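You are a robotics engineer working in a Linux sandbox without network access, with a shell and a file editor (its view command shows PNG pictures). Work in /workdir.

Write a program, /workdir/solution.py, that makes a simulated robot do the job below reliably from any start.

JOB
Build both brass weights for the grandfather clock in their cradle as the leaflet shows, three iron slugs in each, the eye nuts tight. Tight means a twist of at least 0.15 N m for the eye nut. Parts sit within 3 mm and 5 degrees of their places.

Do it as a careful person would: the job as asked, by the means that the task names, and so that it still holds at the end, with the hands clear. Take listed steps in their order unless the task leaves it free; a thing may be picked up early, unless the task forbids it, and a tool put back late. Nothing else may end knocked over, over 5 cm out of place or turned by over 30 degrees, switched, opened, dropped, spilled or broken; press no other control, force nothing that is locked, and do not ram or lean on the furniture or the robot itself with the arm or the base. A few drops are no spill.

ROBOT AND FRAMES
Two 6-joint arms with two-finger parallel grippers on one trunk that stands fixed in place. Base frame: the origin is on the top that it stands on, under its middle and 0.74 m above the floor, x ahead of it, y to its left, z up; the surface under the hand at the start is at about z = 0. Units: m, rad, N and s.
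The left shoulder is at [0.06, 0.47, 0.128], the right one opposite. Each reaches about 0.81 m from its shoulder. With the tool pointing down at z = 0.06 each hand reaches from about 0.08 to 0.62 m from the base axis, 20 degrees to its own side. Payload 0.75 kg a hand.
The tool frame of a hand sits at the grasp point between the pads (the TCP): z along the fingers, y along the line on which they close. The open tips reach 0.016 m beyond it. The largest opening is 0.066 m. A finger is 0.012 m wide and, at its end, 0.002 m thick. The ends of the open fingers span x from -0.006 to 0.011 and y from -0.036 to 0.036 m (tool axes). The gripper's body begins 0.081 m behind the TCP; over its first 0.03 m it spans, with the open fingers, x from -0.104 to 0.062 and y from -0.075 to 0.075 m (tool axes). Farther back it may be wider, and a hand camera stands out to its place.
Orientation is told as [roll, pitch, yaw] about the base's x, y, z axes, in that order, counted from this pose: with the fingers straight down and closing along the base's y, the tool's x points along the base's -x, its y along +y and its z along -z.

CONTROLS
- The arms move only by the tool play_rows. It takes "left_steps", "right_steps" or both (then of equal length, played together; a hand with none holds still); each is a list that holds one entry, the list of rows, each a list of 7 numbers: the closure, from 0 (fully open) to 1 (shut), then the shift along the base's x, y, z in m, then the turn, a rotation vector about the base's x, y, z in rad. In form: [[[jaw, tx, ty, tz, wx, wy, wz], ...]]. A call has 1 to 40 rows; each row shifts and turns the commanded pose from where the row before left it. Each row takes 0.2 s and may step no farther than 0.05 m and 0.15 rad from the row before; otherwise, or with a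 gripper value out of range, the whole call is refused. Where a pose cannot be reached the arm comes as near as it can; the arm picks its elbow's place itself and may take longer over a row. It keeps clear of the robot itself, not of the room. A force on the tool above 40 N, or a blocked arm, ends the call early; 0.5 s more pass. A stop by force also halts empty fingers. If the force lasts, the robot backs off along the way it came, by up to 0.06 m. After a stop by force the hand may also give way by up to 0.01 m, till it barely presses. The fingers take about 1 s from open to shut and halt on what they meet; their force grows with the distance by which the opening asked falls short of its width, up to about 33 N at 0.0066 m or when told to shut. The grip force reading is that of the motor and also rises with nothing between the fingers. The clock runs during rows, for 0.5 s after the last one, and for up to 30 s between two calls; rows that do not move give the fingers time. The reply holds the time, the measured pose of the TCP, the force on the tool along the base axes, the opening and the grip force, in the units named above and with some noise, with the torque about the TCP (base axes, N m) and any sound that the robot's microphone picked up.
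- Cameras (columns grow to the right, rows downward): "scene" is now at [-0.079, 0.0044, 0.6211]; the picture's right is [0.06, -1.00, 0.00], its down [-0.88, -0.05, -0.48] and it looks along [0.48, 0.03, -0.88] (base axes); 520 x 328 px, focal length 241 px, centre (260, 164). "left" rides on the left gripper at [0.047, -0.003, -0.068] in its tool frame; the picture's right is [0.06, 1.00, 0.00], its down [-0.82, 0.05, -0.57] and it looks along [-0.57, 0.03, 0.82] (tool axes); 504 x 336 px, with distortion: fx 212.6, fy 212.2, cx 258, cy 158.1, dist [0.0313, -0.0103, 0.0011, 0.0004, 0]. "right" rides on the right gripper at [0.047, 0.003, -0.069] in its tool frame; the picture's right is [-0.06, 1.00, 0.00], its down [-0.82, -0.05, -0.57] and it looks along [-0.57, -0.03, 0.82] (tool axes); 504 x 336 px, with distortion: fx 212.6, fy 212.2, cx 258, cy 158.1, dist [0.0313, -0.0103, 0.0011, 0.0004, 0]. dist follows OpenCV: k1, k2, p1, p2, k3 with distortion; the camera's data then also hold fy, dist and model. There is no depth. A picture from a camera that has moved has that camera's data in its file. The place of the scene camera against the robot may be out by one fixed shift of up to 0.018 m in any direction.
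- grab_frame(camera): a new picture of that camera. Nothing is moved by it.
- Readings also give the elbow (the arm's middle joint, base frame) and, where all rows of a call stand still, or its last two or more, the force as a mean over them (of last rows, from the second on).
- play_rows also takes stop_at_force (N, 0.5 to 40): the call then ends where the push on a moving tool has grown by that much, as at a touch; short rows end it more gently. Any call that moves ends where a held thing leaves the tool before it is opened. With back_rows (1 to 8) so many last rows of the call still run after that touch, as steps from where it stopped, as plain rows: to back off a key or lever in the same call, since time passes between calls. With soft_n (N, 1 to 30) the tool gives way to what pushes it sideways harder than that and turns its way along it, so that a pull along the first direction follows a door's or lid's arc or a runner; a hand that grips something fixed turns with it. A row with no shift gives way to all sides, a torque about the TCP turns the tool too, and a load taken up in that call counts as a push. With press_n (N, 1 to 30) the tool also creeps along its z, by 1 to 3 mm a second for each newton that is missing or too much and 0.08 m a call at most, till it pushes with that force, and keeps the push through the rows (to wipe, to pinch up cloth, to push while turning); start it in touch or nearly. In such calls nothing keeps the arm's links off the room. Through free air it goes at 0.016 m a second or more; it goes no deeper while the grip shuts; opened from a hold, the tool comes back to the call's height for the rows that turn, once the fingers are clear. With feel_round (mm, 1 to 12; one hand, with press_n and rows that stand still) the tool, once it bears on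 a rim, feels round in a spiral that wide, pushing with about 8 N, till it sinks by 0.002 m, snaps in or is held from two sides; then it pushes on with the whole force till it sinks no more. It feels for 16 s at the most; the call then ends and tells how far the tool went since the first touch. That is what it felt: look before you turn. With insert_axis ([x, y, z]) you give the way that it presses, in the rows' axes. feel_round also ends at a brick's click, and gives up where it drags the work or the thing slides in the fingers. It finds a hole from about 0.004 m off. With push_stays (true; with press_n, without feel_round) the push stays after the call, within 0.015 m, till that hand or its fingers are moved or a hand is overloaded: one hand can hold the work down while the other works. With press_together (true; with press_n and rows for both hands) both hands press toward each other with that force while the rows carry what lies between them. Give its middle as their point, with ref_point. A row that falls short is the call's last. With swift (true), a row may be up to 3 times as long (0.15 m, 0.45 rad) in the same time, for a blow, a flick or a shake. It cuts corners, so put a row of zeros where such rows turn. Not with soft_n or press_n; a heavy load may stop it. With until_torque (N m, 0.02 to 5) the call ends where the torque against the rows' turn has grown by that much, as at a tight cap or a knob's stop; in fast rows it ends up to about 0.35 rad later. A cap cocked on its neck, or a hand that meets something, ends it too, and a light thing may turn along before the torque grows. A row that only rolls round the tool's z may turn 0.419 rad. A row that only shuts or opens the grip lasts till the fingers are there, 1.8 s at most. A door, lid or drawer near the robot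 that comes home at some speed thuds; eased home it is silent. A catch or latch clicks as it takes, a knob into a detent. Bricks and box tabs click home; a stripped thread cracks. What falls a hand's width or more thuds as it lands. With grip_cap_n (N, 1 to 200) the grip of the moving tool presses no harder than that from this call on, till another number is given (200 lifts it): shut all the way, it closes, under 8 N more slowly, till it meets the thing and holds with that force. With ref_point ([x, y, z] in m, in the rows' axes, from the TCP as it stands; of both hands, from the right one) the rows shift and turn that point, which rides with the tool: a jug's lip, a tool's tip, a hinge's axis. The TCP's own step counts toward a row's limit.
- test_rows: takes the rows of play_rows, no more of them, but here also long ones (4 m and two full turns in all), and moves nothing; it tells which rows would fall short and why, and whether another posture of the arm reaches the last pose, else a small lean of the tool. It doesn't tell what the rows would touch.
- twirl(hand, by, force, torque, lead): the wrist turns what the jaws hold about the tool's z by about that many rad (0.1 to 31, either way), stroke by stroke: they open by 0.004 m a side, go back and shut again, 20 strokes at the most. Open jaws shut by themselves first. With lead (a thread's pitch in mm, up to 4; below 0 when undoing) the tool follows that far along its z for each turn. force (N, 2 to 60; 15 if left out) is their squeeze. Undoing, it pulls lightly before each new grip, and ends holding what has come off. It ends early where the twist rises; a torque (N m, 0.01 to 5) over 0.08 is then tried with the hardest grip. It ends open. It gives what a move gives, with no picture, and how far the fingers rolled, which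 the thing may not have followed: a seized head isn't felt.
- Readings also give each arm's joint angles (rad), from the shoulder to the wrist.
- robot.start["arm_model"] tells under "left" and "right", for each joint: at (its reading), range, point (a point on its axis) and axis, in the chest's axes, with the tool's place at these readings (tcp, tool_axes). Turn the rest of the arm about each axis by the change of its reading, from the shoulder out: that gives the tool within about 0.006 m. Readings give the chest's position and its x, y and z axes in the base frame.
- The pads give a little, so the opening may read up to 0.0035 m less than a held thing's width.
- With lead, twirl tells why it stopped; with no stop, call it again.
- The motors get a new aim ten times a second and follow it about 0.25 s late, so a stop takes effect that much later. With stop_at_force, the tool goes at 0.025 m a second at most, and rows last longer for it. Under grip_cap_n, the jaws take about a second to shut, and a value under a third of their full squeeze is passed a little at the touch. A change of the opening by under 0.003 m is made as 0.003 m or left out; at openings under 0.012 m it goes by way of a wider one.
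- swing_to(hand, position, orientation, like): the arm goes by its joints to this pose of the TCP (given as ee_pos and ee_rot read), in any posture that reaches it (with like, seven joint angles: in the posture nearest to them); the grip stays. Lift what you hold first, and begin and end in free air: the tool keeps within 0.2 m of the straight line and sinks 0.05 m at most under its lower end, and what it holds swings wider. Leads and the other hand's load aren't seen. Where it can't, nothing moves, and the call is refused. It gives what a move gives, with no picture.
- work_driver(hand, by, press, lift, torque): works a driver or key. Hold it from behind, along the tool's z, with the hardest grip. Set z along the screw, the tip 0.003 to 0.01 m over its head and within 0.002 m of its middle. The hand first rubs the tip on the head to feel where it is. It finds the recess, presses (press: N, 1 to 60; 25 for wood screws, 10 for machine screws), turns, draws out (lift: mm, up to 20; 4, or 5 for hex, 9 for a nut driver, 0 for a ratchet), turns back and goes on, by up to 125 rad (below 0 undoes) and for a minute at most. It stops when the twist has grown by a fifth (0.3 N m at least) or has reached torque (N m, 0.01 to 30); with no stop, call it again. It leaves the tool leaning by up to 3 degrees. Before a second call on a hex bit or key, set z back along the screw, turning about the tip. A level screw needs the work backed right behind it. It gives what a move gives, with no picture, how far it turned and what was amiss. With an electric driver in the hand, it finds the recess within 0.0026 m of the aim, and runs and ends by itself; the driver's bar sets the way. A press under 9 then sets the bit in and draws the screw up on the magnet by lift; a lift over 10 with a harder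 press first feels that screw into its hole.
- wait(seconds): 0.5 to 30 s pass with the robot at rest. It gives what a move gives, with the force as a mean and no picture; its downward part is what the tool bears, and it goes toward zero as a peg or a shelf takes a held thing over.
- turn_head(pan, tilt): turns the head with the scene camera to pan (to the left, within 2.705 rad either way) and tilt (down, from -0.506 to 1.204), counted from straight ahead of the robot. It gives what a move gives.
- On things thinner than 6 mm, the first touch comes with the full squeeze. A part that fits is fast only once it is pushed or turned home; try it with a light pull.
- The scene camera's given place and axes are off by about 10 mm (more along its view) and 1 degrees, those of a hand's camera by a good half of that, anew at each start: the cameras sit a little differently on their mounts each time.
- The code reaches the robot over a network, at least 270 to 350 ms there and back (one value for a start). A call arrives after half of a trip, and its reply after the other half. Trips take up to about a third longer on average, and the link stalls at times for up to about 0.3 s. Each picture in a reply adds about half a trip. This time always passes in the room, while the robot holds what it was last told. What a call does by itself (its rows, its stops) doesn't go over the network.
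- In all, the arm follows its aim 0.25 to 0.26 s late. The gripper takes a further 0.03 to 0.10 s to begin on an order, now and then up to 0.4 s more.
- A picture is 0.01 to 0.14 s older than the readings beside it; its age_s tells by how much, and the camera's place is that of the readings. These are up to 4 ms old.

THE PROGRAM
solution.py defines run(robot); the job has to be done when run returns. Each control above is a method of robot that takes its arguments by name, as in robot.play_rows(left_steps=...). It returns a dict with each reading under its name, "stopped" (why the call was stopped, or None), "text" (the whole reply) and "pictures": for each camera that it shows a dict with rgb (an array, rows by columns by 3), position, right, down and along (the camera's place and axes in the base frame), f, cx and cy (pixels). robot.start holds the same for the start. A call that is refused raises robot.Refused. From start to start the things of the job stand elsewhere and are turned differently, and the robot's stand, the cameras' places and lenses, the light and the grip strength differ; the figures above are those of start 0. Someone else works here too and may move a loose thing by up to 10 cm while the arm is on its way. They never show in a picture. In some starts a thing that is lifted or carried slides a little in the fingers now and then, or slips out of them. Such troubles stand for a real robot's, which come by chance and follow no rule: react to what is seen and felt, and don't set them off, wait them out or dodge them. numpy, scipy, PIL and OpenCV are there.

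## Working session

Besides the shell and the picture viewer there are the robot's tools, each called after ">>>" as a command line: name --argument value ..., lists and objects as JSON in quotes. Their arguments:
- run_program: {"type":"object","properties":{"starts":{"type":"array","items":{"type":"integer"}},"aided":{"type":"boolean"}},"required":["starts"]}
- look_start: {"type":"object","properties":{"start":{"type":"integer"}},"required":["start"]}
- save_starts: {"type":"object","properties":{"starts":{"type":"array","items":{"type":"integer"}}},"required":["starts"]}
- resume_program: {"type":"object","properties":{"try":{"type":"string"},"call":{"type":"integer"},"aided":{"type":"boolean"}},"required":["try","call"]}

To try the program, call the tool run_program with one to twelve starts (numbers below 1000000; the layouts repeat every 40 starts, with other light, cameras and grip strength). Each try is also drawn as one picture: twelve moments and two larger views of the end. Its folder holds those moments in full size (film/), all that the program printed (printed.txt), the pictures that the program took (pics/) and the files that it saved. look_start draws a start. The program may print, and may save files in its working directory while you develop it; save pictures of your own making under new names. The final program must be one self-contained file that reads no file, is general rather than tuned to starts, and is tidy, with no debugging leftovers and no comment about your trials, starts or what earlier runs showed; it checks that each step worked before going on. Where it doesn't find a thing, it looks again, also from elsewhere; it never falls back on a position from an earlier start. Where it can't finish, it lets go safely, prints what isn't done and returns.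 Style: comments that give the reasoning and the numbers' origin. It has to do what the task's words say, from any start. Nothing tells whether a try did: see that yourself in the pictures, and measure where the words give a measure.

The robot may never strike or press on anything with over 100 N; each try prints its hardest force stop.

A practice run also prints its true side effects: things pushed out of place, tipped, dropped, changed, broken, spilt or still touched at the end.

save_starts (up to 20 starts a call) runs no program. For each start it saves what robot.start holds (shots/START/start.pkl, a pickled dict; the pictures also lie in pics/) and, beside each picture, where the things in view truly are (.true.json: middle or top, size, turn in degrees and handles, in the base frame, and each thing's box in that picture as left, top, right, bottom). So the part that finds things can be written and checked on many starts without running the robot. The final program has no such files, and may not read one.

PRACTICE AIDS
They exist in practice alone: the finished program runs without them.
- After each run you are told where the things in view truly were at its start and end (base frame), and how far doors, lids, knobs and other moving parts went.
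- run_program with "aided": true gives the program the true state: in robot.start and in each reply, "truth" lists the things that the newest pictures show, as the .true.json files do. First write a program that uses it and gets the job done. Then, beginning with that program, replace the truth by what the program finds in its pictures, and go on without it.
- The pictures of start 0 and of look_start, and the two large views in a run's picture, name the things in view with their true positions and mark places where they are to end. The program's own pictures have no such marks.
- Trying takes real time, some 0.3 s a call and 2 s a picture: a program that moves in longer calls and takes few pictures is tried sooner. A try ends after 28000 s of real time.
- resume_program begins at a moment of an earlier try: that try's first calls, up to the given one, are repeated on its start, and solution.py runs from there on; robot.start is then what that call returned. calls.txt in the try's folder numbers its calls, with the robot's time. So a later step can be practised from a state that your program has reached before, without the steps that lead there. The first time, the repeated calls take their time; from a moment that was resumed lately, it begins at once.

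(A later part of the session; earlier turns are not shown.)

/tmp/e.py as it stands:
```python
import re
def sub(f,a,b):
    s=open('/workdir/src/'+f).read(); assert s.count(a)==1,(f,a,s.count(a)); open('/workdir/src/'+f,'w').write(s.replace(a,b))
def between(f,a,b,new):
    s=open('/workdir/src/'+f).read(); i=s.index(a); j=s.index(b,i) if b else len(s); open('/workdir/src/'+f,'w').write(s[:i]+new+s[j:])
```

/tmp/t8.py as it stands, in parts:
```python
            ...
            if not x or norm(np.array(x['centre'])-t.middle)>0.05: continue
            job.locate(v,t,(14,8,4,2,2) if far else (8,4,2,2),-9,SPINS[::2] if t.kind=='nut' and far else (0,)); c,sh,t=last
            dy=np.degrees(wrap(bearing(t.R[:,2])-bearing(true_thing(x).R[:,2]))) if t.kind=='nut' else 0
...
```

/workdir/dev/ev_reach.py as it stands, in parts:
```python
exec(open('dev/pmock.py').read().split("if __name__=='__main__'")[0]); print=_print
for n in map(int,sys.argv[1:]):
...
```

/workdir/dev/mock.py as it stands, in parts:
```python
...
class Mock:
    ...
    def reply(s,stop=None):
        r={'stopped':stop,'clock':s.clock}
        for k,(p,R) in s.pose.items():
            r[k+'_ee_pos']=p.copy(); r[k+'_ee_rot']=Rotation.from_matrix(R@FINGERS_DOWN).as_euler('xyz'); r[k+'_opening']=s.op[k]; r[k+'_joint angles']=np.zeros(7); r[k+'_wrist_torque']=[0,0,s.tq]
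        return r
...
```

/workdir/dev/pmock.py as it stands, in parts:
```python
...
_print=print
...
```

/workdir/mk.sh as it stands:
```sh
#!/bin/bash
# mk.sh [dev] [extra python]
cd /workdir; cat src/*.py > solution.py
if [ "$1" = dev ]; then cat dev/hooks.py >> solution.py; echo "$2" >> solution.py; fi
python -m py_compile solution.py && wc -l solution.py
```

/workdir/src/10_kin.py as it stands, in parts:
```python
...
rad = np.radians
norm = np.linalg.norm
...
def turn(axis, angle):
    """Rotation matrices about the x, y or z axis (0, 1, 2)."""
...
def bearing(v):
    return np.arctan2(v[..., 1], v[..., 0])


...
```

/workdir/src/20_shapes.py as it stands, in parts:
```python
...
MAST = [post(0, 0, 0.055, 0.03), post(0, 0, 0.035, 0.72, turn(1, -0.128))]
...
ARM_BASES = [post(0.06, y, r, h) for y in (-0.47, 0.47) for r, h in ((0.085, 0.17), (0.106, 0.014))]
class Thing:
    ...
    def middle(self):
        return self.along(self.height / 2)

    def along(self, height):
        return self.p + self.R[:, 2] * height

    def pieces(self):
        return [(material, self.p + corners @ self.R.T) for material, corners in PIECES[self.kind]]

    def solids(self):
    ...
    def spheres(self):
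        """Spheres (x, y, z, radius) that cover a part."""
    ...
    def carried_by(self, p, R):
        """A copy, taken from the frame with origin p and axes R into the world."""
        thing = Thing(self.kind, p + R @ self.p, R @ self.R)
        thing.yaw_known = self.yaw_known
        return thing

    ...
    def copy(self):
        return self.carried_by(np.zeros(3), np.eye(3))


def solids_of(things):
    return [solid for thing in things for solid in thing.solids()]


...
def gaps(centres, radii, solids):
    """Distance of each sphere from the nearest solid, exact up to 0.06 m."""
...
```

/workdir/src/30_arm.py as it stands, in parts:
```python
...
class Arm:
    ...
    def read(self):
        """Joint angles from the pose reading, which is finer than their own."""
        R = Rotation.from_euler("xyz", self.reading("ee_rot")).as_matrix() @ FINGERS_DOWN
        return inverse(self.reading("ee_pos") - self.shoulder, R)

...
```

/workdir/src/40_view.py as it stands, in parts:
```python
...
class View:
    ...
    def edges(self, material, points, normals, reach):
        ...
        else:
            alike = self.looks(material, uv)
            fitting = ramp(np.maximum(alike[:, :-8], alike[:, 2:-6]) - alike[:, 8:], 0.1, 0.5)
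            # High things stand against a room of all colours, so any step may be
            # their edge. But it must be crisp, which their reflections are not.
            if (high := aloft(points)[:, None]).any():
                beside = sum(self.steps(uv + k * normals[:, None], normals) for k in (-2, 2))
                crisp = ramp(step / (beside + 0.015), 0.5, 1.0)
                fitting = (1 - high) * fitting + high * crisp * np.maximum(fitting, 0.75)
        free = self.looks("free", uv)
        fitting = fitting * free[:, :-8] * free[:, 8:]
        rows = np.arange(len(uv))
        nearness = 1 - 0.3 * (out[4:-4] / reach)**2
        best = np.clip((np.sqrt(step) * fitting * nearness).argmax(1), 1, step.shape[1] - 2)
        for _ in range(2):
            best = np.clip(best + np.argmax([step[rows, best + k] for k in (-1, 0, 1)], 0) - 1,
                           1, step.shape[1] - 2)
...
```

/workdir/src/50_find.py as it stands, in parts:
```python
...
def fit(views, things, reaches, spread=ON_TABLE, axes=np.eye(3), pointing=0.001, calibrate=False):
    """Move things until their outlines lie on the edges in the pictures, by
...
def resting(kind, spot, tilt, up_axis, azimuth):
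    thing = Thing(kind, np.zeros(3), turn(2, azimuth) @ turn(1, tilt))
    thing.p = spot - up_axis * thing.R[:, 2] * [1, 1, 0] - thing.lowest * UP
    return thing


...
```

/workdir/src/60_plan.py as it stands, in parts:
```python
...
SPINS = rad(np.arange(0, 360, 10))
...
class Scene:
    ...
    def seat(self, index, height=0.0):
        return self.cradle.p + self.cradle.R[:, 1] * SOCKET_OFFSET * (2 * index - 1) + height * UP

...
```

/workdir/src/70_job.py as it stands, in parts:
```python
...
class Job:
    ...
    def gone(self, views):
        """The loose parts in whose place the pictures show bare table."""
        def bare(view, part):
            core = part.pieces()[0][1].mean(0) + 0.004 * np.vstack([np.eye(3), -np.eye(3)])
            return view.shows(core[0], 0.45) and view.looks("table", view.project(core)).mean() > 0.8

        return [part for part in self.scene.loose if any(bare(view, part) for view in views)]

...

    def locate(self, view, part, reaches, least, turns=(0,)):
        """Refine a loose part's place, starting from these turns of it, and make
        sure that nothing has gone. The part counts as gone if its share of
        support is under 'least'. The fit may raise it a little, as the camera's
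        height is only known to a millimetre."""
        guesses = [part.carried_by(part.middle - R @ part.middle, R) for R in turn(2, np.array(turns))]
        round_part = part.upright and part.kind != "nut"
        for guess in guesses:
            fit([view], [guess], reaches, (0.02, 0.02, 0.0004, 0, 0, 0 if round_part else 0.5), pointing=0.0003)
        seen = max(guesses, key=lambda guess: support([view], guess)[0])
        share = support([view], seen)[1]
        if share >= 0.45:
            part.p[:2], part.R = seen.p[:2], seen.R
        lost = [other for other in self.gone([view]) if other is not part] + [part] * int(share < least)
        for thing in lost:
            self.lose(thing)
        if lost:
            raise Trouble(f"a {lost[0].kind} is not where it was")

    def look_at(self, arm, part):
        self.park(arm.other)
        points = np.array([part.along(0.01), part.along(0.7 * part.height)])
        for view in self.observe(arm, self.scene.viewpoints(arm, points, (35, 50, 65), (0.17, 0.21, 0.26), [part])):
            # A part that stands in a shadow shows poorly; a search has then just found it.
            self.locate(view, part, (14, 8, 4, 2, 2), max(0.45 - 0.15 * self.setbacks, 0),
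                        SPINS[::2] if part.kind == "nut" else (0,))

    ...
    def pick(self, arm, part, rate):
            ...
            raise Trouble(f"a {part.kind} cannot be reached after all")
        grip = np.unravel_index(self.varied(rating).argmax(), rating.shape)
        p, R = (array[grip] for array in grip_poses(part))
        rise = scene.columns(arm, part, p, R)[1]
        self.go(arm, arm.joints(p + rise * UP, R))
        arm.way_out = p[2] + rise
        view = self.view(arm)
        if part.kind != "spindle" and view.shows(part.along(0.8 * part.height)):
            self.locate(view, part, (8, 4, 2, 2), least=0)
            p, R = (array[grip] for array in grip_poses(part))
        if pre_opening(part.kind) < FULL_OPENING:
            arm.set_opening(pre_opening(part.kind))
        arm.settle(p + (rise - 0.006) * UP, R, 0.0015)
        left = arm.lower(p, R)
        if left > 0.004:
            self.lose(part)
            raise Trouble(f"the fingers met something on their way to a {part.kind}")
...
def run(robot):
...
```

View /workdir/pics/dbg.png

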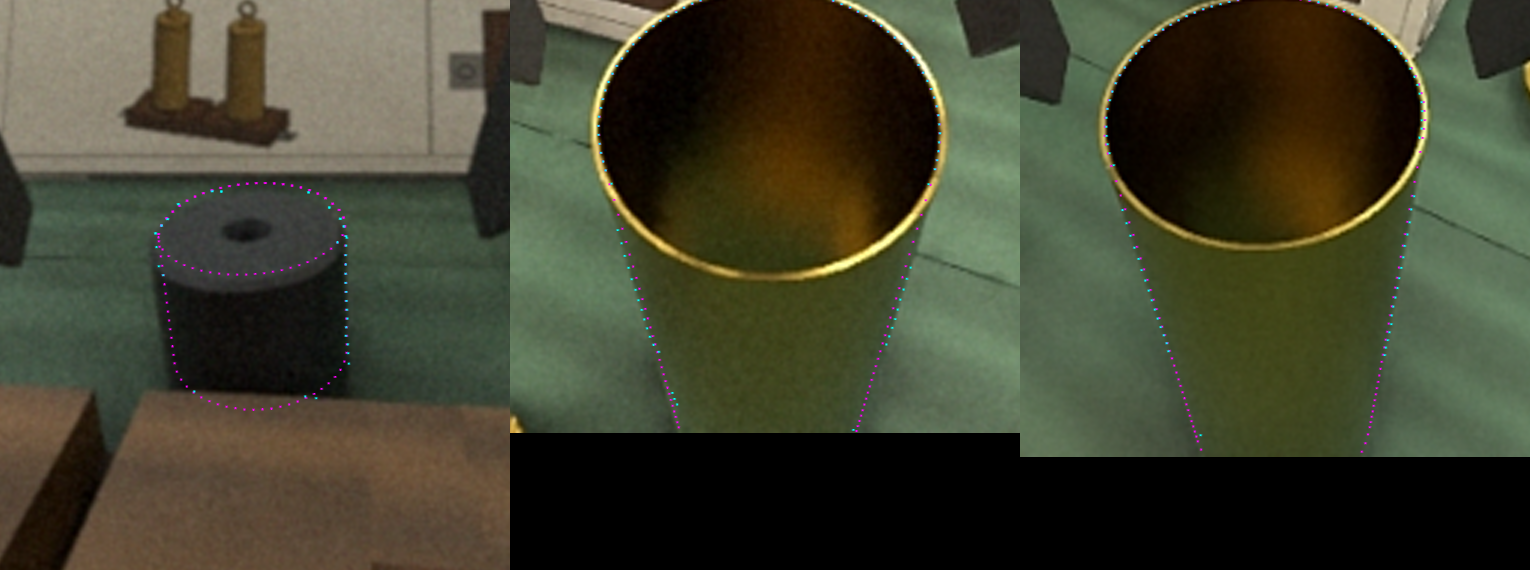

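```bash
cd /workdir && export OMP_NUM_THREADS=1 && cut -c1-500 /tmp/b.txt; pkill -f ev_held2; python - <<'E'
exec(open('/tmp/e.py').read())
sub('40_view.py',"np.maximum(fitting, 0.75)","np.maximum(fitting, 0.75 - 0.4 * alike[:, 8:])")
between('70_job.py','''    def locate(self''','''        seen = max(guesses''','''    def locate(self, view, part, least, turns=(0,)):
        """Refine a loose part's place, starting from these turns of it, and make
        sure that nothing has gone. The part counts as gone if its share of
        support is under 'least'. The fit may raise it a little, as the camera's
        height is only known to a millimetre."""
        spread, guesses = (0.02, 0.02, 0.0004, 0, 0, 0 if part.upright and part.kind != "nut" else 0.5), []
        for R in turn(2, turns):
            for reaches in ((14, 8, 4, 2, 2), (6, 4, 2, 2)):
                guesses.append(part.carried_by(part.middle - R @ part.middle, R))
                fit([view], guesses[-1:], reaches, spread, pointing=0.0003)
''')
sub('70_job.py','''self.locate(view, part, (14, 8, 4, 2, 2), max(0.45 - 0.15 * self.setbacks, 0),
                        SPINS[::2] if part.kind == "nut" else (0,))''','''self.locate(view, part, max(0.45 - 0.15 * self.setbacks, 0), SPINS[::3] if part.kind == "nut" else (0,))''')
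sub('70_job.py',"self.locate(view, part, (8, 4, 2, 2), least=0)","self.locate(view, part, least=0)")
s=open('/tmp/t8.py').read().replace("(14,8,4,2,2) if far else (8,4,2,2),-9,SPINS[::2]","-9,SPINS[::3]"); open('/tmp/t8.py','w').write(s)
E
./mk.sh; (nohup python dev/ev_held2.py top,nut,shell > /tmp/b.txt 2>&1 &); python /tmp/t8.py; sleep 200; cut -c1-500 /tmp/b.txt
```

```text
2053 solution.py
032_start57 slug 67 False 71 0.46 dy 0 [3. 3. 1.]
032_start57 shell 85 True 46 0.42 dy 0 [5. 3. 1.]
032_start76 nut 145 False 30 0.50 dy -1 [-2. -0.  1.]
033_start93 slug 74 True 52 0.50 dy 0 [ 1. -1.  0.]
033_start93 shell 97 True 38 0.38 dy 0 [-5. -3.  1.]
035_start107 nut 128 False -8 -0.18 dy 18 [ 0.  3. -0.]
035_start60 spindle 106 False 76 -0.23 dy 0 [-19. -24. -10.]
('nut', np.True_) 82 [0.74 0.79 0.86] [1.6 3.2]
('spindle', np.False_) 10 [-0.06  0.62  0.87] [0. 0.]
('spindle', np.True_) 39 [0.82 0.84 0.88] [0. 0.]
('slug', np.True_) 148 [0.6  0.76 0.93] [0. 0.]
('slug', np.False_) 138 [0.57 0.72 0.92] [0. 0.]
('shell', np.True_) 52 [0.43 0.85 0.95] [0. 0.]
('shell', np.False_) 26 [0.76 0.79 0.84] [0. 0.]
('top', np.True_) 43 [0.66 0.76 0.86] [0. 0.]
('top', np.False_) 41 [0.69 0.83 0.94] [0. 0.]
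('nut', np.False_) 40 [0.35 0.7  0.87] [0.7 1.8]
hole dz dr [0.1267 0.0101] [0.308  0.0834]
```

```bash
cd /workdir && sed -n '/^def layout/,/^if __name__/p' dev/mock.py | cut -c1-220; cut -c1-500 /tmp/b.txt
```

```text
def layout(s):
    T=[true_thing(t) for t in tt(s)]
    for d in glob.glob('runs/0[2-9][6-9]_start*')+glob.glob('runs/0[3-9]*_start*'):
        if int(d.split('start')[1])%40==s and os.path.exists(d+'/log.pkl') and sum(t.kind in WEIGHT for t in T)<14:
            U=[true_thing(t) for t in truths(pickle.load(open(d+'/log.pkl','rb'))['pics'][:24])]
            if len(U)>len(T): T=U
    b=[t for t in T if t.kind=='board']
    if not b: return None
    c=b[0].p-[.11,.28,0]; c=np.r_[np.round((c[0]-.03)/.05)*.05+.03,np.round((c[1]-.03)/.05)*.05+.03,0]
    lf=[t for t in T if t.kind=='leaflet'] or [Thing('leaflet',c+[.29,0,0])]
    return [Thing('cradle',c),b[0],lf[0]],[t for t in T if t.kind in WEIGHT]
COL={'brass':(200,160,50),'iron':(60,62,64),'steel':(200,200,205),'wood':(125,90,66),'hole':(25,18,12),'paper':(230,230,230)}
class Mock:
    class Refused(Exception): pass
    def __init__(s,n):
        s.fix,s.parts=layout(n); s.sh={'left':np.array([.06,.47,.128]),'right':np.array([.06,-.47,.128])}
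        s.pose={'left':(np.array([.31,.17,.25]),attitude(0.,0.)),'right':(np.array([.33,-.11,.22]),attitude(0.,0.))}
        s.op={'left':.066,'right':.066}; s.held={'left':None,'right':None}; s.clock=0; s.n=0; s.tq=0.12; s.turns={}; s.worst=(1,None)
        ax=np.array([[0,1,0],[-.82,0,-.57],[-.57,0,.82]]).T; u,_,v=np.linalg.svd(ax); s.mount=(np.array([.047,0,-.0685]),u@v)
        s.start=s.reply(); s.start['pictures']={k:s.pic(k) for k in s.pose}
    def reply(s,stop=None):
        r={'stopped':stop,'clock':s.clock}
        for k,(p,R) in s.pose.items():
            r[k+'_ee_pos']=p.copy(); r[k+'_ee_rot']=Rotation.from_matrix(R@FINGERS_DOWN).as_euler('xyz'); r[k+'_opening']=s.op[k]; r[k+'_joint angles']=np.zeros(7); r[k+'_wrist_torque']=[0,0,s.tq]
        return r
    def swing_to(s,**k): return s.reply()
    def pic(s,k):
        p,R=s.pose[k]; eye=p+R@s.mount[0]; A=R@s.mount[1]; m=np.zeros((336*2,504*2,3),np.uint8)
        u,v=np.meshgrid((np.arange(0,1008,4)+1.5-.5)/2,(np.arange(0,672,4)+1.5-.5)/2); d=np.dstack([(u-258)/212.6,(v-158)/212.6,u*0+1])@A.T
        g=eye-d*(eye[2]/np.minimum(d[...,2:],-1e-6)); c=s.fix[0].p
        tab=(g[...,0]>-.2)&(g[...,0]<c[0]+.45)&(np.abs(g[...,1])<.7)
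        m[:]=np.kron(np.where(tab[...,None],np.uint8([101,125,101]),np.uint8([190,180,170])),np.ones((4,4,1),np.uint8))
        P=[(mat,C) for t in s.fix+s.parts for mat,C in t.pieces()]
        def key(x):
            mat,C=x; c=C.mean(0); return -(round(norm((c-eye)[:2])/.03)*1.0)+{'wood':-100,'hole':-99,'steel':0.0,'iron':.1}.get(mat,.2 if c[2]>.04 else -.05)+c[2]*.1
        for mat,C in sorted(P,key=key):
            L=(C-eye)@A
            if L[:,2].max()<.02: continue
            uv=L[:,:2]/np.maximum(L[:,2:],.005)*212.6+[258,158]
            cv2.fillConvexPoly(m,np.int32(np.clip(cv2.convexHull(np.float32(uv))*2+.5,-2e4,2e4)*16),COL[mat],cv2.LINE_8,4)
        m=cv2.GaussianBlur(cv2.resize(m,(504,336),interpolation=cv2.INTER_AREA),(0,0),.6); m[250:,:130]=20; m[250:,380:]=20
        return dict(rgb=m,position=eye,right=A[:,0],down=A[:,1],along=A[:,2],f=212.6,fy=212.6,cx=258,cy=158)
    def grab_frame(s,camera): s.clock+=.6; s.n+=1; return {'pictures':{camera:s.pic(camera)}}
    def play_rows(s,**kw):
        k='left' if 'left_steps' in kw else 'right'; rows=kw[k+'_steps'][0]; s.clock+=.9+.2*len(rows); s.n+=1
        assert 1<=len(rows)<=40
        for r in rows:
            r=np.array(r); assert np.isfinite(r).all() and norm(r[1:4])<=.05 and 0<=r[0]<=1,r
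            p,R=s.pose[k]; assert norm(r[4:])<=.15 or (norm(r[4:])<.419 and abs(unit(r[4:])@R[:,2])>.999),r
            want=(1-r[0])*.066; h=s.held[k]
            if h and want>s.op[k]: s.held[k]=h=None; s.tq=.12
            if not h and want<s.op[k]:
                s.op[k]=want
                for t in s.parts:
                    tip=p+.005*R[:,2]; a=np.clip((tip-t.p)@t.R[:,2],0,t.height); ring=t.kind=='nut' and t.p[2]>.1 and a>.03; w=.004 if ring else WIDTH[t.kind]
                    if t.kind=='nut' and want>0 and want<.002 and norm(t.along(RING_MIDDLE)[:2]-p[:2])<.06: s.dragged=t
                    elif norm(t.along(a)-tip)<.012 and want<w and (t.p[2]<.05 or t.kind=='nut'): s.held[k]=h=(t,t.seen_from(p,R),ring); s.op[k]=w; break
            if not h: s.op[k]=want
            p2,R2=p+r[1:4],from_rotvec(r[4:])@R; s.pose[k]=p2,R2
            if getattr(s,'dragged',None) and want<.002 and p[2]<.02 and norm(r[1:3])>.003:
                s.dragged.p=s.dragged.p+r[1:4]*[1,1,0]
            if h and not h[2]: t=h[1].carried_by(p2,R2); h[0].p,h[0].R=t.p,t.R
            if h and h[2]:
                a=r[4:]@R[:,2]; s.turns[h[0]]=n=s.turns.get(h[0],0)+a; s.tq=.12+max(0,n-37.7)*.42; h[0].p[2]=.182-min(n,37.7)/6283
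                if s.tq>.32 and 'until_torque' in kw: return s.reply('torque')
            H=hand_spheres(s.op[k]); g=gaps(p2+H[:,:3]@R2.T,H[:,3],solids_of([t for t in s.fix+s.parts if norm(t.middle-p2)>.1 and norm(t.middle-p2)<.4])+[TABLE])[FINGER_SPHERES:].min()
            if g<s.worst[0]: s.worst=(round(g,4),s.n)
        return s.reply()
if __name__=='__main__':
```

```bash
cd /workdir && export OMP_NUM_THREADS=1 && cat > dev/dmock.py <<'E'
# offline planning mock in which a carried part ends up lying somewhere
import sys; ARGS=sys.argv[1:]
s=open('dev/pmock.py').read(); exec(s[:s.index("if __name__=='__main__':\n  for")])
MOST_SETBACKS=12
Job.examine=lambda j,i:False
WAYS={'spindle':[(33,.014),(100,.014),(100,.014)],'slug':[(90,.021),(0,.02),(90,.021)],'shell':[(90,.069)],'top':[(0,.01)],'nut':[(103,.018)]}
_p=Mock.play_rows
def play_rows(s,**kw):
    r=_p(s,**kw); k='left' if 'left_steps' in kw else 'right'; h=s.held[k]
    if h and not h[2] and h[0].kind==s.want and h[0].p[2]>0.03 and len(kw[k+'_steps'][0])>8 and s.rng.random()<0.6:
        t=h[0]; s.want=None; s.held[k]=None; s.op[k]=0; others=solids_of([o for o in s.fix+s.parts if o is not t])+MAST+ARM_BASES
        while True:
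            a,u=WAYS[t.kind][s.rng.integers(len(WAYS[t.kind]))]; n=resting(t.kind,t.p*[1,1,0]+np.r_[s.rng.normal(0,.1,2),0],rad(a),u,s.rng.uniform(0,6.3))
            if min(gaps(c,np.zeros(1),others).min() for _,c in n.pieces())>0.001 and gaps(n.spheres()[:,:3],np.zeros(1),others).min()>.01: break
        away = n.R[:, 2] @ (n.p * [1, 1, 0] - [0.06, np.copysign(0.47, n.p[1]), 0]) > 0
        if n.kind in ("slug", "shell") and n.R[2, 2] < 0.15 and away: n.p, n.R = n.along(n.height), n.R @ turn(0, np.pi)
        t.p,t.R=n.p,n.R; s.fell=n.copy(); _print('FELL',t.kind,a,n.middle[:2].round(2),'az %.0f'%np.degrees(bearing(n.R[:,2])),end=' '); return s.reply()
    return r
Mock.play_rows=play_rows
def search(j):
    j.scene.loose=[t.copy() for t in j.robot.parts if (gaps(t.middle[None],np.zeros(1),j.scene.cradle.solids()[:1])[0]>0.004 and t.p[2]<0.029 and min(norm((t.middle-j.scene.seat(i))[:2]) for i in (0,1))>0.01)]; j.scene.doubtful=[]
Job.search=search
if __name__=='__main__':
  for a in ARGS:
    kind,seed=a.split(':'); seed=int(seed); n=seed%40+(seed%40==18)
    m=Mock(n); m.want=kind; m.rng=np.random.default_rng(seed); t0=time.time(); _print(a,end=' ')
    try: run(m)
    except Exception: _print(traceback.format_exc()[-300:])
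    _print(' cpu',int(time.time()-t0),'worst',m.worst[0],flush=True)
E
cut -c1-500 /tmp/b.txt; pgrep -f ev_held2; timeout 560 python dev/dmock.py $(for i in 1 2 3 4 5 6 7 8; do echo spindle:$i slug:1$i shell:2$i; done) 2>&1 | sed 's/tilt [0-9na]*;//g; s/T:the [a-z]* is not between the fingers. |//; s/[dr] nut@[0-9];//g' | cut -c1-230
```

```text
11180
spindle:1 FELL spindle 100 [ 0.42 -0.47] az -98  Giving up, as the work does not come to an end. |  -> [0, 0] cpu 1 worst 0.0476
slug:11 FELL slug 90 [ 0.45 -0.13] az -127   -> [7, 7] cpu 18 worst 0.0098
shell:21 T:the spindle needs another grip. |  -> [7, 7] cpu 14 worst 0.0137
spindle:2 r slu@0;FELL spindle 100 [0.32 0.25] az 54  Giving up, as the work does not come to an end. |  -> [0, 0] cpu 2 worst 0.0282
slug:12 r she@0;FELL slug 90 [ 0.4  -0.01] az -54  T:no slug can be reached. | T:no slug can be reached. | T:no slug can be reached. | T:no slug can be reached. | T:no slug can be reached. | T:no slug can be reached. | T:no slug c
shell:22 r slu@0;FELL shell 90 [ 0.26 -0.04] az 56  T:the nut is not between the fingers. | Giving up, as the work does not come to an end. |  -> [5, 4] cpu 90 worst 0.0195
spindle:3 FELL spindle 33 [0.13 0.04] az -24   -> [7, 7] cpu 21 worst 0.0176
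<string>:25: RuntimeWarning: invalid value encountered in arccos
slug:13 FELL slug 90 [0.19 0.23] az -179  r slu@2;r slu@3; -> [7, 7] cpu 22 worst 0.0148
shell:23  -> [7, 7] cpu 12 worst 0.0137
spindle:4 r slu@0;FELL spindle 33 [0.26 0.08] az 136   -> [7, 7] cpu 14 worst 0.0196
slug:14 T:the spindle needs another grip. | FELL slug 90 [0.5  0.01] az -161  r she@3;T:no slug can be reached. | T:no slug can be reached. | T:no slug can be reached. | T:no slug can be reached. | T:no slug can be reached. | T:no
shell:24 FELL shell 90 [ 0.36 -0.15] az -177   -> [7, 7] cpu 12 worst 0.0137
spindle:5 FELL spindle 33 [0.34 0.02] az 1  r slu@2;r slu@3; -> [7, 7] cpu 15 worst 0.0109
slug:15 FELL slug 90 [ 0.45 -0.03] az -86  r top@3;T:no slug can be reached. | T:no slug can be reached. | T:no slug can be reached. | T:no slug can be reached. | T:no slug can be reached. | T:no slug can be reached. | T:no slug c
shell:25 T:the spindle needs another grip. | FELL shell 90 [ 0.43 -0.24] az -138   -> [7, 7] cpu 15 worst 0.0167
spindle:6 FELL spindle 100 [ 0.04 -0.21] az -117  Giving up, as the work does not come to an end. |  -> [0, 0] cpu 1 worst 0.0584
slug:16 FELL slug 90 [0.43 0.24] az -136  T:no slug can be reached. | T:no slug can be reached. | T:no slug can be reached. | T:no slug can be reached. | T:no slug can be reached. | T:no slug can be reached. | T:no slug can be rea
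shell:26 FELL shell 90 [0.03 0.26] az 77  T:no shell can be reached. | T:no shell can be reached. | T:no shell can be reached. | T:no shell can be reached. | T:no shell can be reached. | T:no shell can be reached. | T:no shell can
spindle:7 FELL spindle 33 [ 0.1  -0.14] az -133  r slu@2;r slu@3; -> [7, 7] cpu 14 worst 0.0167
slug:17 FELL slug 0 [ 0.19 -0.26] az 0  r slu@1; -> [7, 7] cpu 29 worst 0.0101
shell:27 r she@0;FELL shell 90 [ 0.34 -0.21] az 146   -> [7, 7] cpu 13 worst 0.0141
spindle:8 r slu@0;FELL spindle 33 [0.52 0.16] az 93   -> [7, 7] cpu 21 worst 0.0107
slug:18 T:the spindle needs another grip. | FELL slug 90 [ 0.45 -0.19] az 170   -> [7, 7] cpu 15 worst 0.013
shell:28 r slu@0; -> [7, 7] cpu 16 worst 0.0102
```

```bash
cd /workdir && grep -H "left the tool\|not between\|thud" runs/0[23]*/diag.txt | grep -v "^runs/02[0-5]" | cut -c6-150 | head -40; cut -c1-500 /tmp/b.txt
```

```text
027_start87/diag.txt:219 455 STOP stopped in row 11 (right hand): the held thing left the tool; the commanded pose is now the measured one
027_start87/diag.txt:219 455 TEXT heard: thud, thud
027_start87/diag.txt:220 456 TROUBLE the right arm was stopped: stopped in row 11 (right hand): the held thing left the tool; the commanded pose 
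032_start73/diag.txt:66 162 STOP stopped in row 4 (right hand): the held thing left the tool; the commanded pose is now the measured one
032_start73/diag.txt:67 163 TROUBLE the right arm was stopped: stopped in row 4 (right hand): the held thing left the tool; the commanded pose is
032_start73/diag.txt:67 163 TROUBLE the right arm was stopped: stopped in row 4 (right hand): the held thing left the tool; the commanded pose is
032_start73/diag.txt:561 1080 STOP stopped in row 13 (right hand): the held thing left the tool; the commanded pose is now the measured one
032_start73/diag.txt:561 1080 TEXT heard: thud
032_start73/diag.txt:562 1081 TROUBLE the right arm was stopped: stopped in row 13 (right hand): the held thing left the tool; the commanded pose
032_start82/diag.txt:511 972 STOP stopped in row 4 (right hand): the held thing left the tool; the commanded pose is now the measured one
032_start82/diag.txt:512 974 TROUBLE the right arm was stopped: stopped in row 4 (right hand): the held thing left the tool; the commanded pose i
032_start82/diag.txt:669 1264 STOP stopped in row 1 (right hand): the held thing left the tool; the commanded pose is now the measured one
032_start82/diag.txt:670 1265 TROUBLE the right arm was stopped: stopped in row 1 (right hand): the held thing left the tool; the commanded pose 
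033_start116/diag.txt:260 563 STOP stopped in row 5 (right hand): the held thing left the tool; the commanded pose is now the measured one
033_start116/diag.txt:261 564 TROUBLE the right arm was stopped: stopped in row 5 (right hand): the held thing left the tool; the commanded pose 
033_start116/diag.txt:655 1309 STOP stopped in row 1 (right hand): the held thing left the tool; the commanded pose is now the measured one
033_start116/diag.txt:656 1310 TROUBLE the right arm was stopped: stopped in row 1 (right hand): the held thing left the tool; the commanded pose
033_start79/diag.txt:885 1706 STOP stopped in row 1 (right hand): the held thing left the tool; the commanded pose is now the measured one
033_start88/diag.txt:105 251 TROUBLE the spindle is not between the fingers
035_start129/diag.txt:697 1322 TEXT heard: thud
035_start60/diag.txt:273 896 TROUBLE the spindle is not between the fingers
top 43 share 0.81 min 0.42 tilt err 50/90/max [0.5 1.2 1.8] rel xy [1.  1.9 2.1]
   bad: []
nut 38 share 0.87 min 0.80 tilt err 50/90/max [0.7 1.7 3.4] rel xy [1.1 1.6 2.7]
   bad: ['033_start116/141 sh0.80 t3(0) r0.5', '035_start119/141 sh0.86 t2(0) r2.7']
shell 38 share 0.91 min 0.70 tilt err 50/90/max [0.3 0.6 1.8] rel xy [1.1 1.9 2.1]
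   bad: []
```

```bash
cd /workdir && export OMP_NUM_THREADS=1; (nohup python dev/ev_held2.py spindle,slug > /tmp/b.txt 2>&1 &); for f in 027_start87 032_start73 032_start82 033_start116; do echo == $f; grep -v "lower\|CHECKP\|in hand\|TEXT\|TROUBLE" runs/$f/diag.txt | grep -B2 -A4 "STOP.*left the tool" | cut -c1-150 | grep -v "RECOVER\|SEARCH"; done
```

```text
== 027_start87
212 442    locate slug [230.2, -167.9, 0.0] sup 56 0.83 pics [56] err [0.2, -1.9, 0.0] tilt 0.0/0 yaw -37.1/-45.0
218 452 PUT_ON right 0
219 455 STOP stopped in row 11 (right hand): the held thing left the tool; the commanded pose is now the measured one
239 508 PICK right slug[261.6, -119.5, 23.9] 
241 512    locate slug [262.4, -119.1, 23.9] sup 83 0.93 pics [66] err [1.3, -2.4, -0.1] tilt 90.0/90 yaw 149.5/60.0
== 032_start73
56 146    locate slug [468.1, -92.7, 0.0] sup 64 0.85 pics [24] err [-0.9, -1.7, -0.0] tilt 0.0/0 yaw 2.8/44.0
58 150    locate slug [467.5, -93.1, 0.0] sup 46 0.62 pics [25] err [-1.5, -2.1, -0.0] tilt 0.0/0 yaw 2.8/44.0
66 162 STOP stopped in row 4 (right hand): the held thing left the tool; the commanded pose is now the measured one
76 179 PICK right spindle[511.1, 37.6, -0.0] 
78 183    locate spindle [511.1, 36.3, 0.0] sup 164 0.97 pics [29] err [-0.9, -2.7, 0.5] tilt 0.0/0 yaw 14.5/59.0
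--
552 1064    locate top [333.2, -279.7, 0.0] sup 59 0.86 pics [110] err [-0.8, -0.7, -0.5] tilt 0.0/0 yaw 14.0/-89.0
560 1076 PUT_ON right 0
561 1080 STOP stopped in row 13 (right hand): the held thing left the tool; the commanded pose is now the measured one
569 1099 PICK right top[303.0, 32.4, 0.0] 
571 1106    locate top [302.5, 31.8, 0.0] sup 40 0.76 pics [114] err [-1.5, -2.2, -0.5] tilt 0.0/0 yaw 23.6/171.0
== 032_start82
502 954    locate shell [412.9, -144.9, 0.0] sup 104 0.84 pics [92] err [-3.1, -2.9, -0.0] tilt 0.0/0 yaw 33.6/-22.0
504 961    locate shell [413.3, -142.6, 0.0] sup 18 0.53 pics [93] err [-2.7, -0.6, -0.0] tilt 0.0/0 yaw 33.6/-22.0
511 972 STOP stopped in row 4 (right hand): the held thing left the tool; the commanded pose is now the measured one
519 988 PICK right shell[402.7, -144.7, 0.0] 
521 994    locate shell [403.3, -144.6, 0.0] sup 93 0.83 pics [97] err [-2.7, -2.6, 0.0] tilt 0.0/0 yaw 4.1/-22.0
--
649 1222 PICK right nut[193.5, 17.9, 11.3] 
652 1238    locate nut [192.6, 17.1, 11.3] sup 36 0.88 pics [119] err [-2.8, -2.0, 0.6] tilt 103.0/103 yaw 100.2/7.0
669 1264 STOP stopped in row 1 (right hand): the held thing left the tool; the commanded pose is now the measured one
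678 1294 PICK right nut[199.1, -376.4, 11.3] 
681 1309    locate nut [197.9, -377.1, 11.3] sup 36 0.88 pics [124] err [-4.5, -2.7, 0.6] tilt 103.0/103 yaw -86.1/-176.0
== 033_start116
250 546    locate slug [183.0, 34.5, 0.0] sup 53 0.88 pics [61] err [-5.0, 2.5, -0.0] tilt 0.0/0 yaw 5.1/27.0
259 561 PUT_ON right 0
260 563 STOP stopped in row 5 (right hand): the held thing left the tool; the commanded pose is now the measured one
270 592 PICK left slug[379.3, 215.7, -0.0] 
272 597    locate slug [379.7, 216.2, 0.0] sup 66 0.90 pics [65] err [-5.3, 4.2, 0.0] tilt 0.0/0 yaw 2.5/118.0
--
644 1292    locate top [236.9, -507.6, 0.0] sup 33 0.51 pics [120] err [2.9, 2.4, -0.5] tilt 0.0/0 yaw -16.5/109.0
654 1308 PUT_ON right 1
655 1309 STOP stopped in row 1 (right hand): the held thing left the tool; the commanded pose is now the measured one
664 1328 PICK right top[246.5, -506.6, 0.0] 
666 1332    locate top [246.1, -507.9, 0.0] sup 52 0.79 pics [124] err [1.1, 1.1, -0.5] tilt 0.0/0 yaw 8.2/106.0
```

```bash
cd /workdir; cat /tmp/b.txt | tail -20; ps aux | grep python | head; wc -l src/*.py; ls dev; ls runs | tail -20
```

```text
numpy/lib/_nanfunctions_impl.py:1406: RuntimeWarning: All-NaN slice encountered
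  return _nanquantile_unchecked(
spindle 106 share 0.80 min -0.06 tilt err 50/90/max [0.4 1.  8.8] rel xy [nan nan nan]
   bad: ['032_start51/31 sh0.82 t-5(32) rnan', '032_start73/48 sh0.70 t-5(31) rnan', '035_start74/38 sh0.20 t9(1) rnan']
slug 123 share 0.91 min 0.73 tilt err 50/90/max [0.4 0.8 1.9] rel xy [0.8 1.6 2.1]
   bad: []
agent    11410  0.0  0.0   4320  2676 ?        S    07:22   0:00 grep python
   121 src/10_kin.py
   195 src/20_shapes.py
   251 src/30_arm.py
   180 src/40_view.py
   358 src/50_find.py
   309 src/60_plan.py
   639 src/70_job.py
  2053 total
an1.pkl
an1.py
an10.py
an2.py
an3.py
an4.py
an5.py
an6.py
an7.py
an8.py
an9.py
base0.py
base1.py
base2.py
base3.py
base4.py
base5.py
dbg1.py
dbg2.py
design_survey.py
dims.py
dmock.py
ev_boss.py
ev_fix.py
ev_held.py
ev_held2.py
ev_left.py
ev_moves.py
ev_nut.py
ev_nut2.py
ev_plan.py
ev_reach.py
ev_sup.py
ev_survey.py
exp_drag.py
exp_nut.py
exp_stack.py
exp_step.py
exp_top.py
fit.py
fric.py
fric2.py
full.py
geo.py
hooks.py
kin.py
kin_old.py
load.py
mock.py
mockdev.py
order_survey.py
pmock.py
shapes_old.py
sheet.py
tail.sh
032_start73
032_start76
032_start82
033_start116
033_start45
033_start67
033_start72
033_start79
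033_start88
033_start89
033_start93
034_start79
035_start107
035_start119
035_start128
035_start129
035_start59
035_start60
035_start74
035_start77
```

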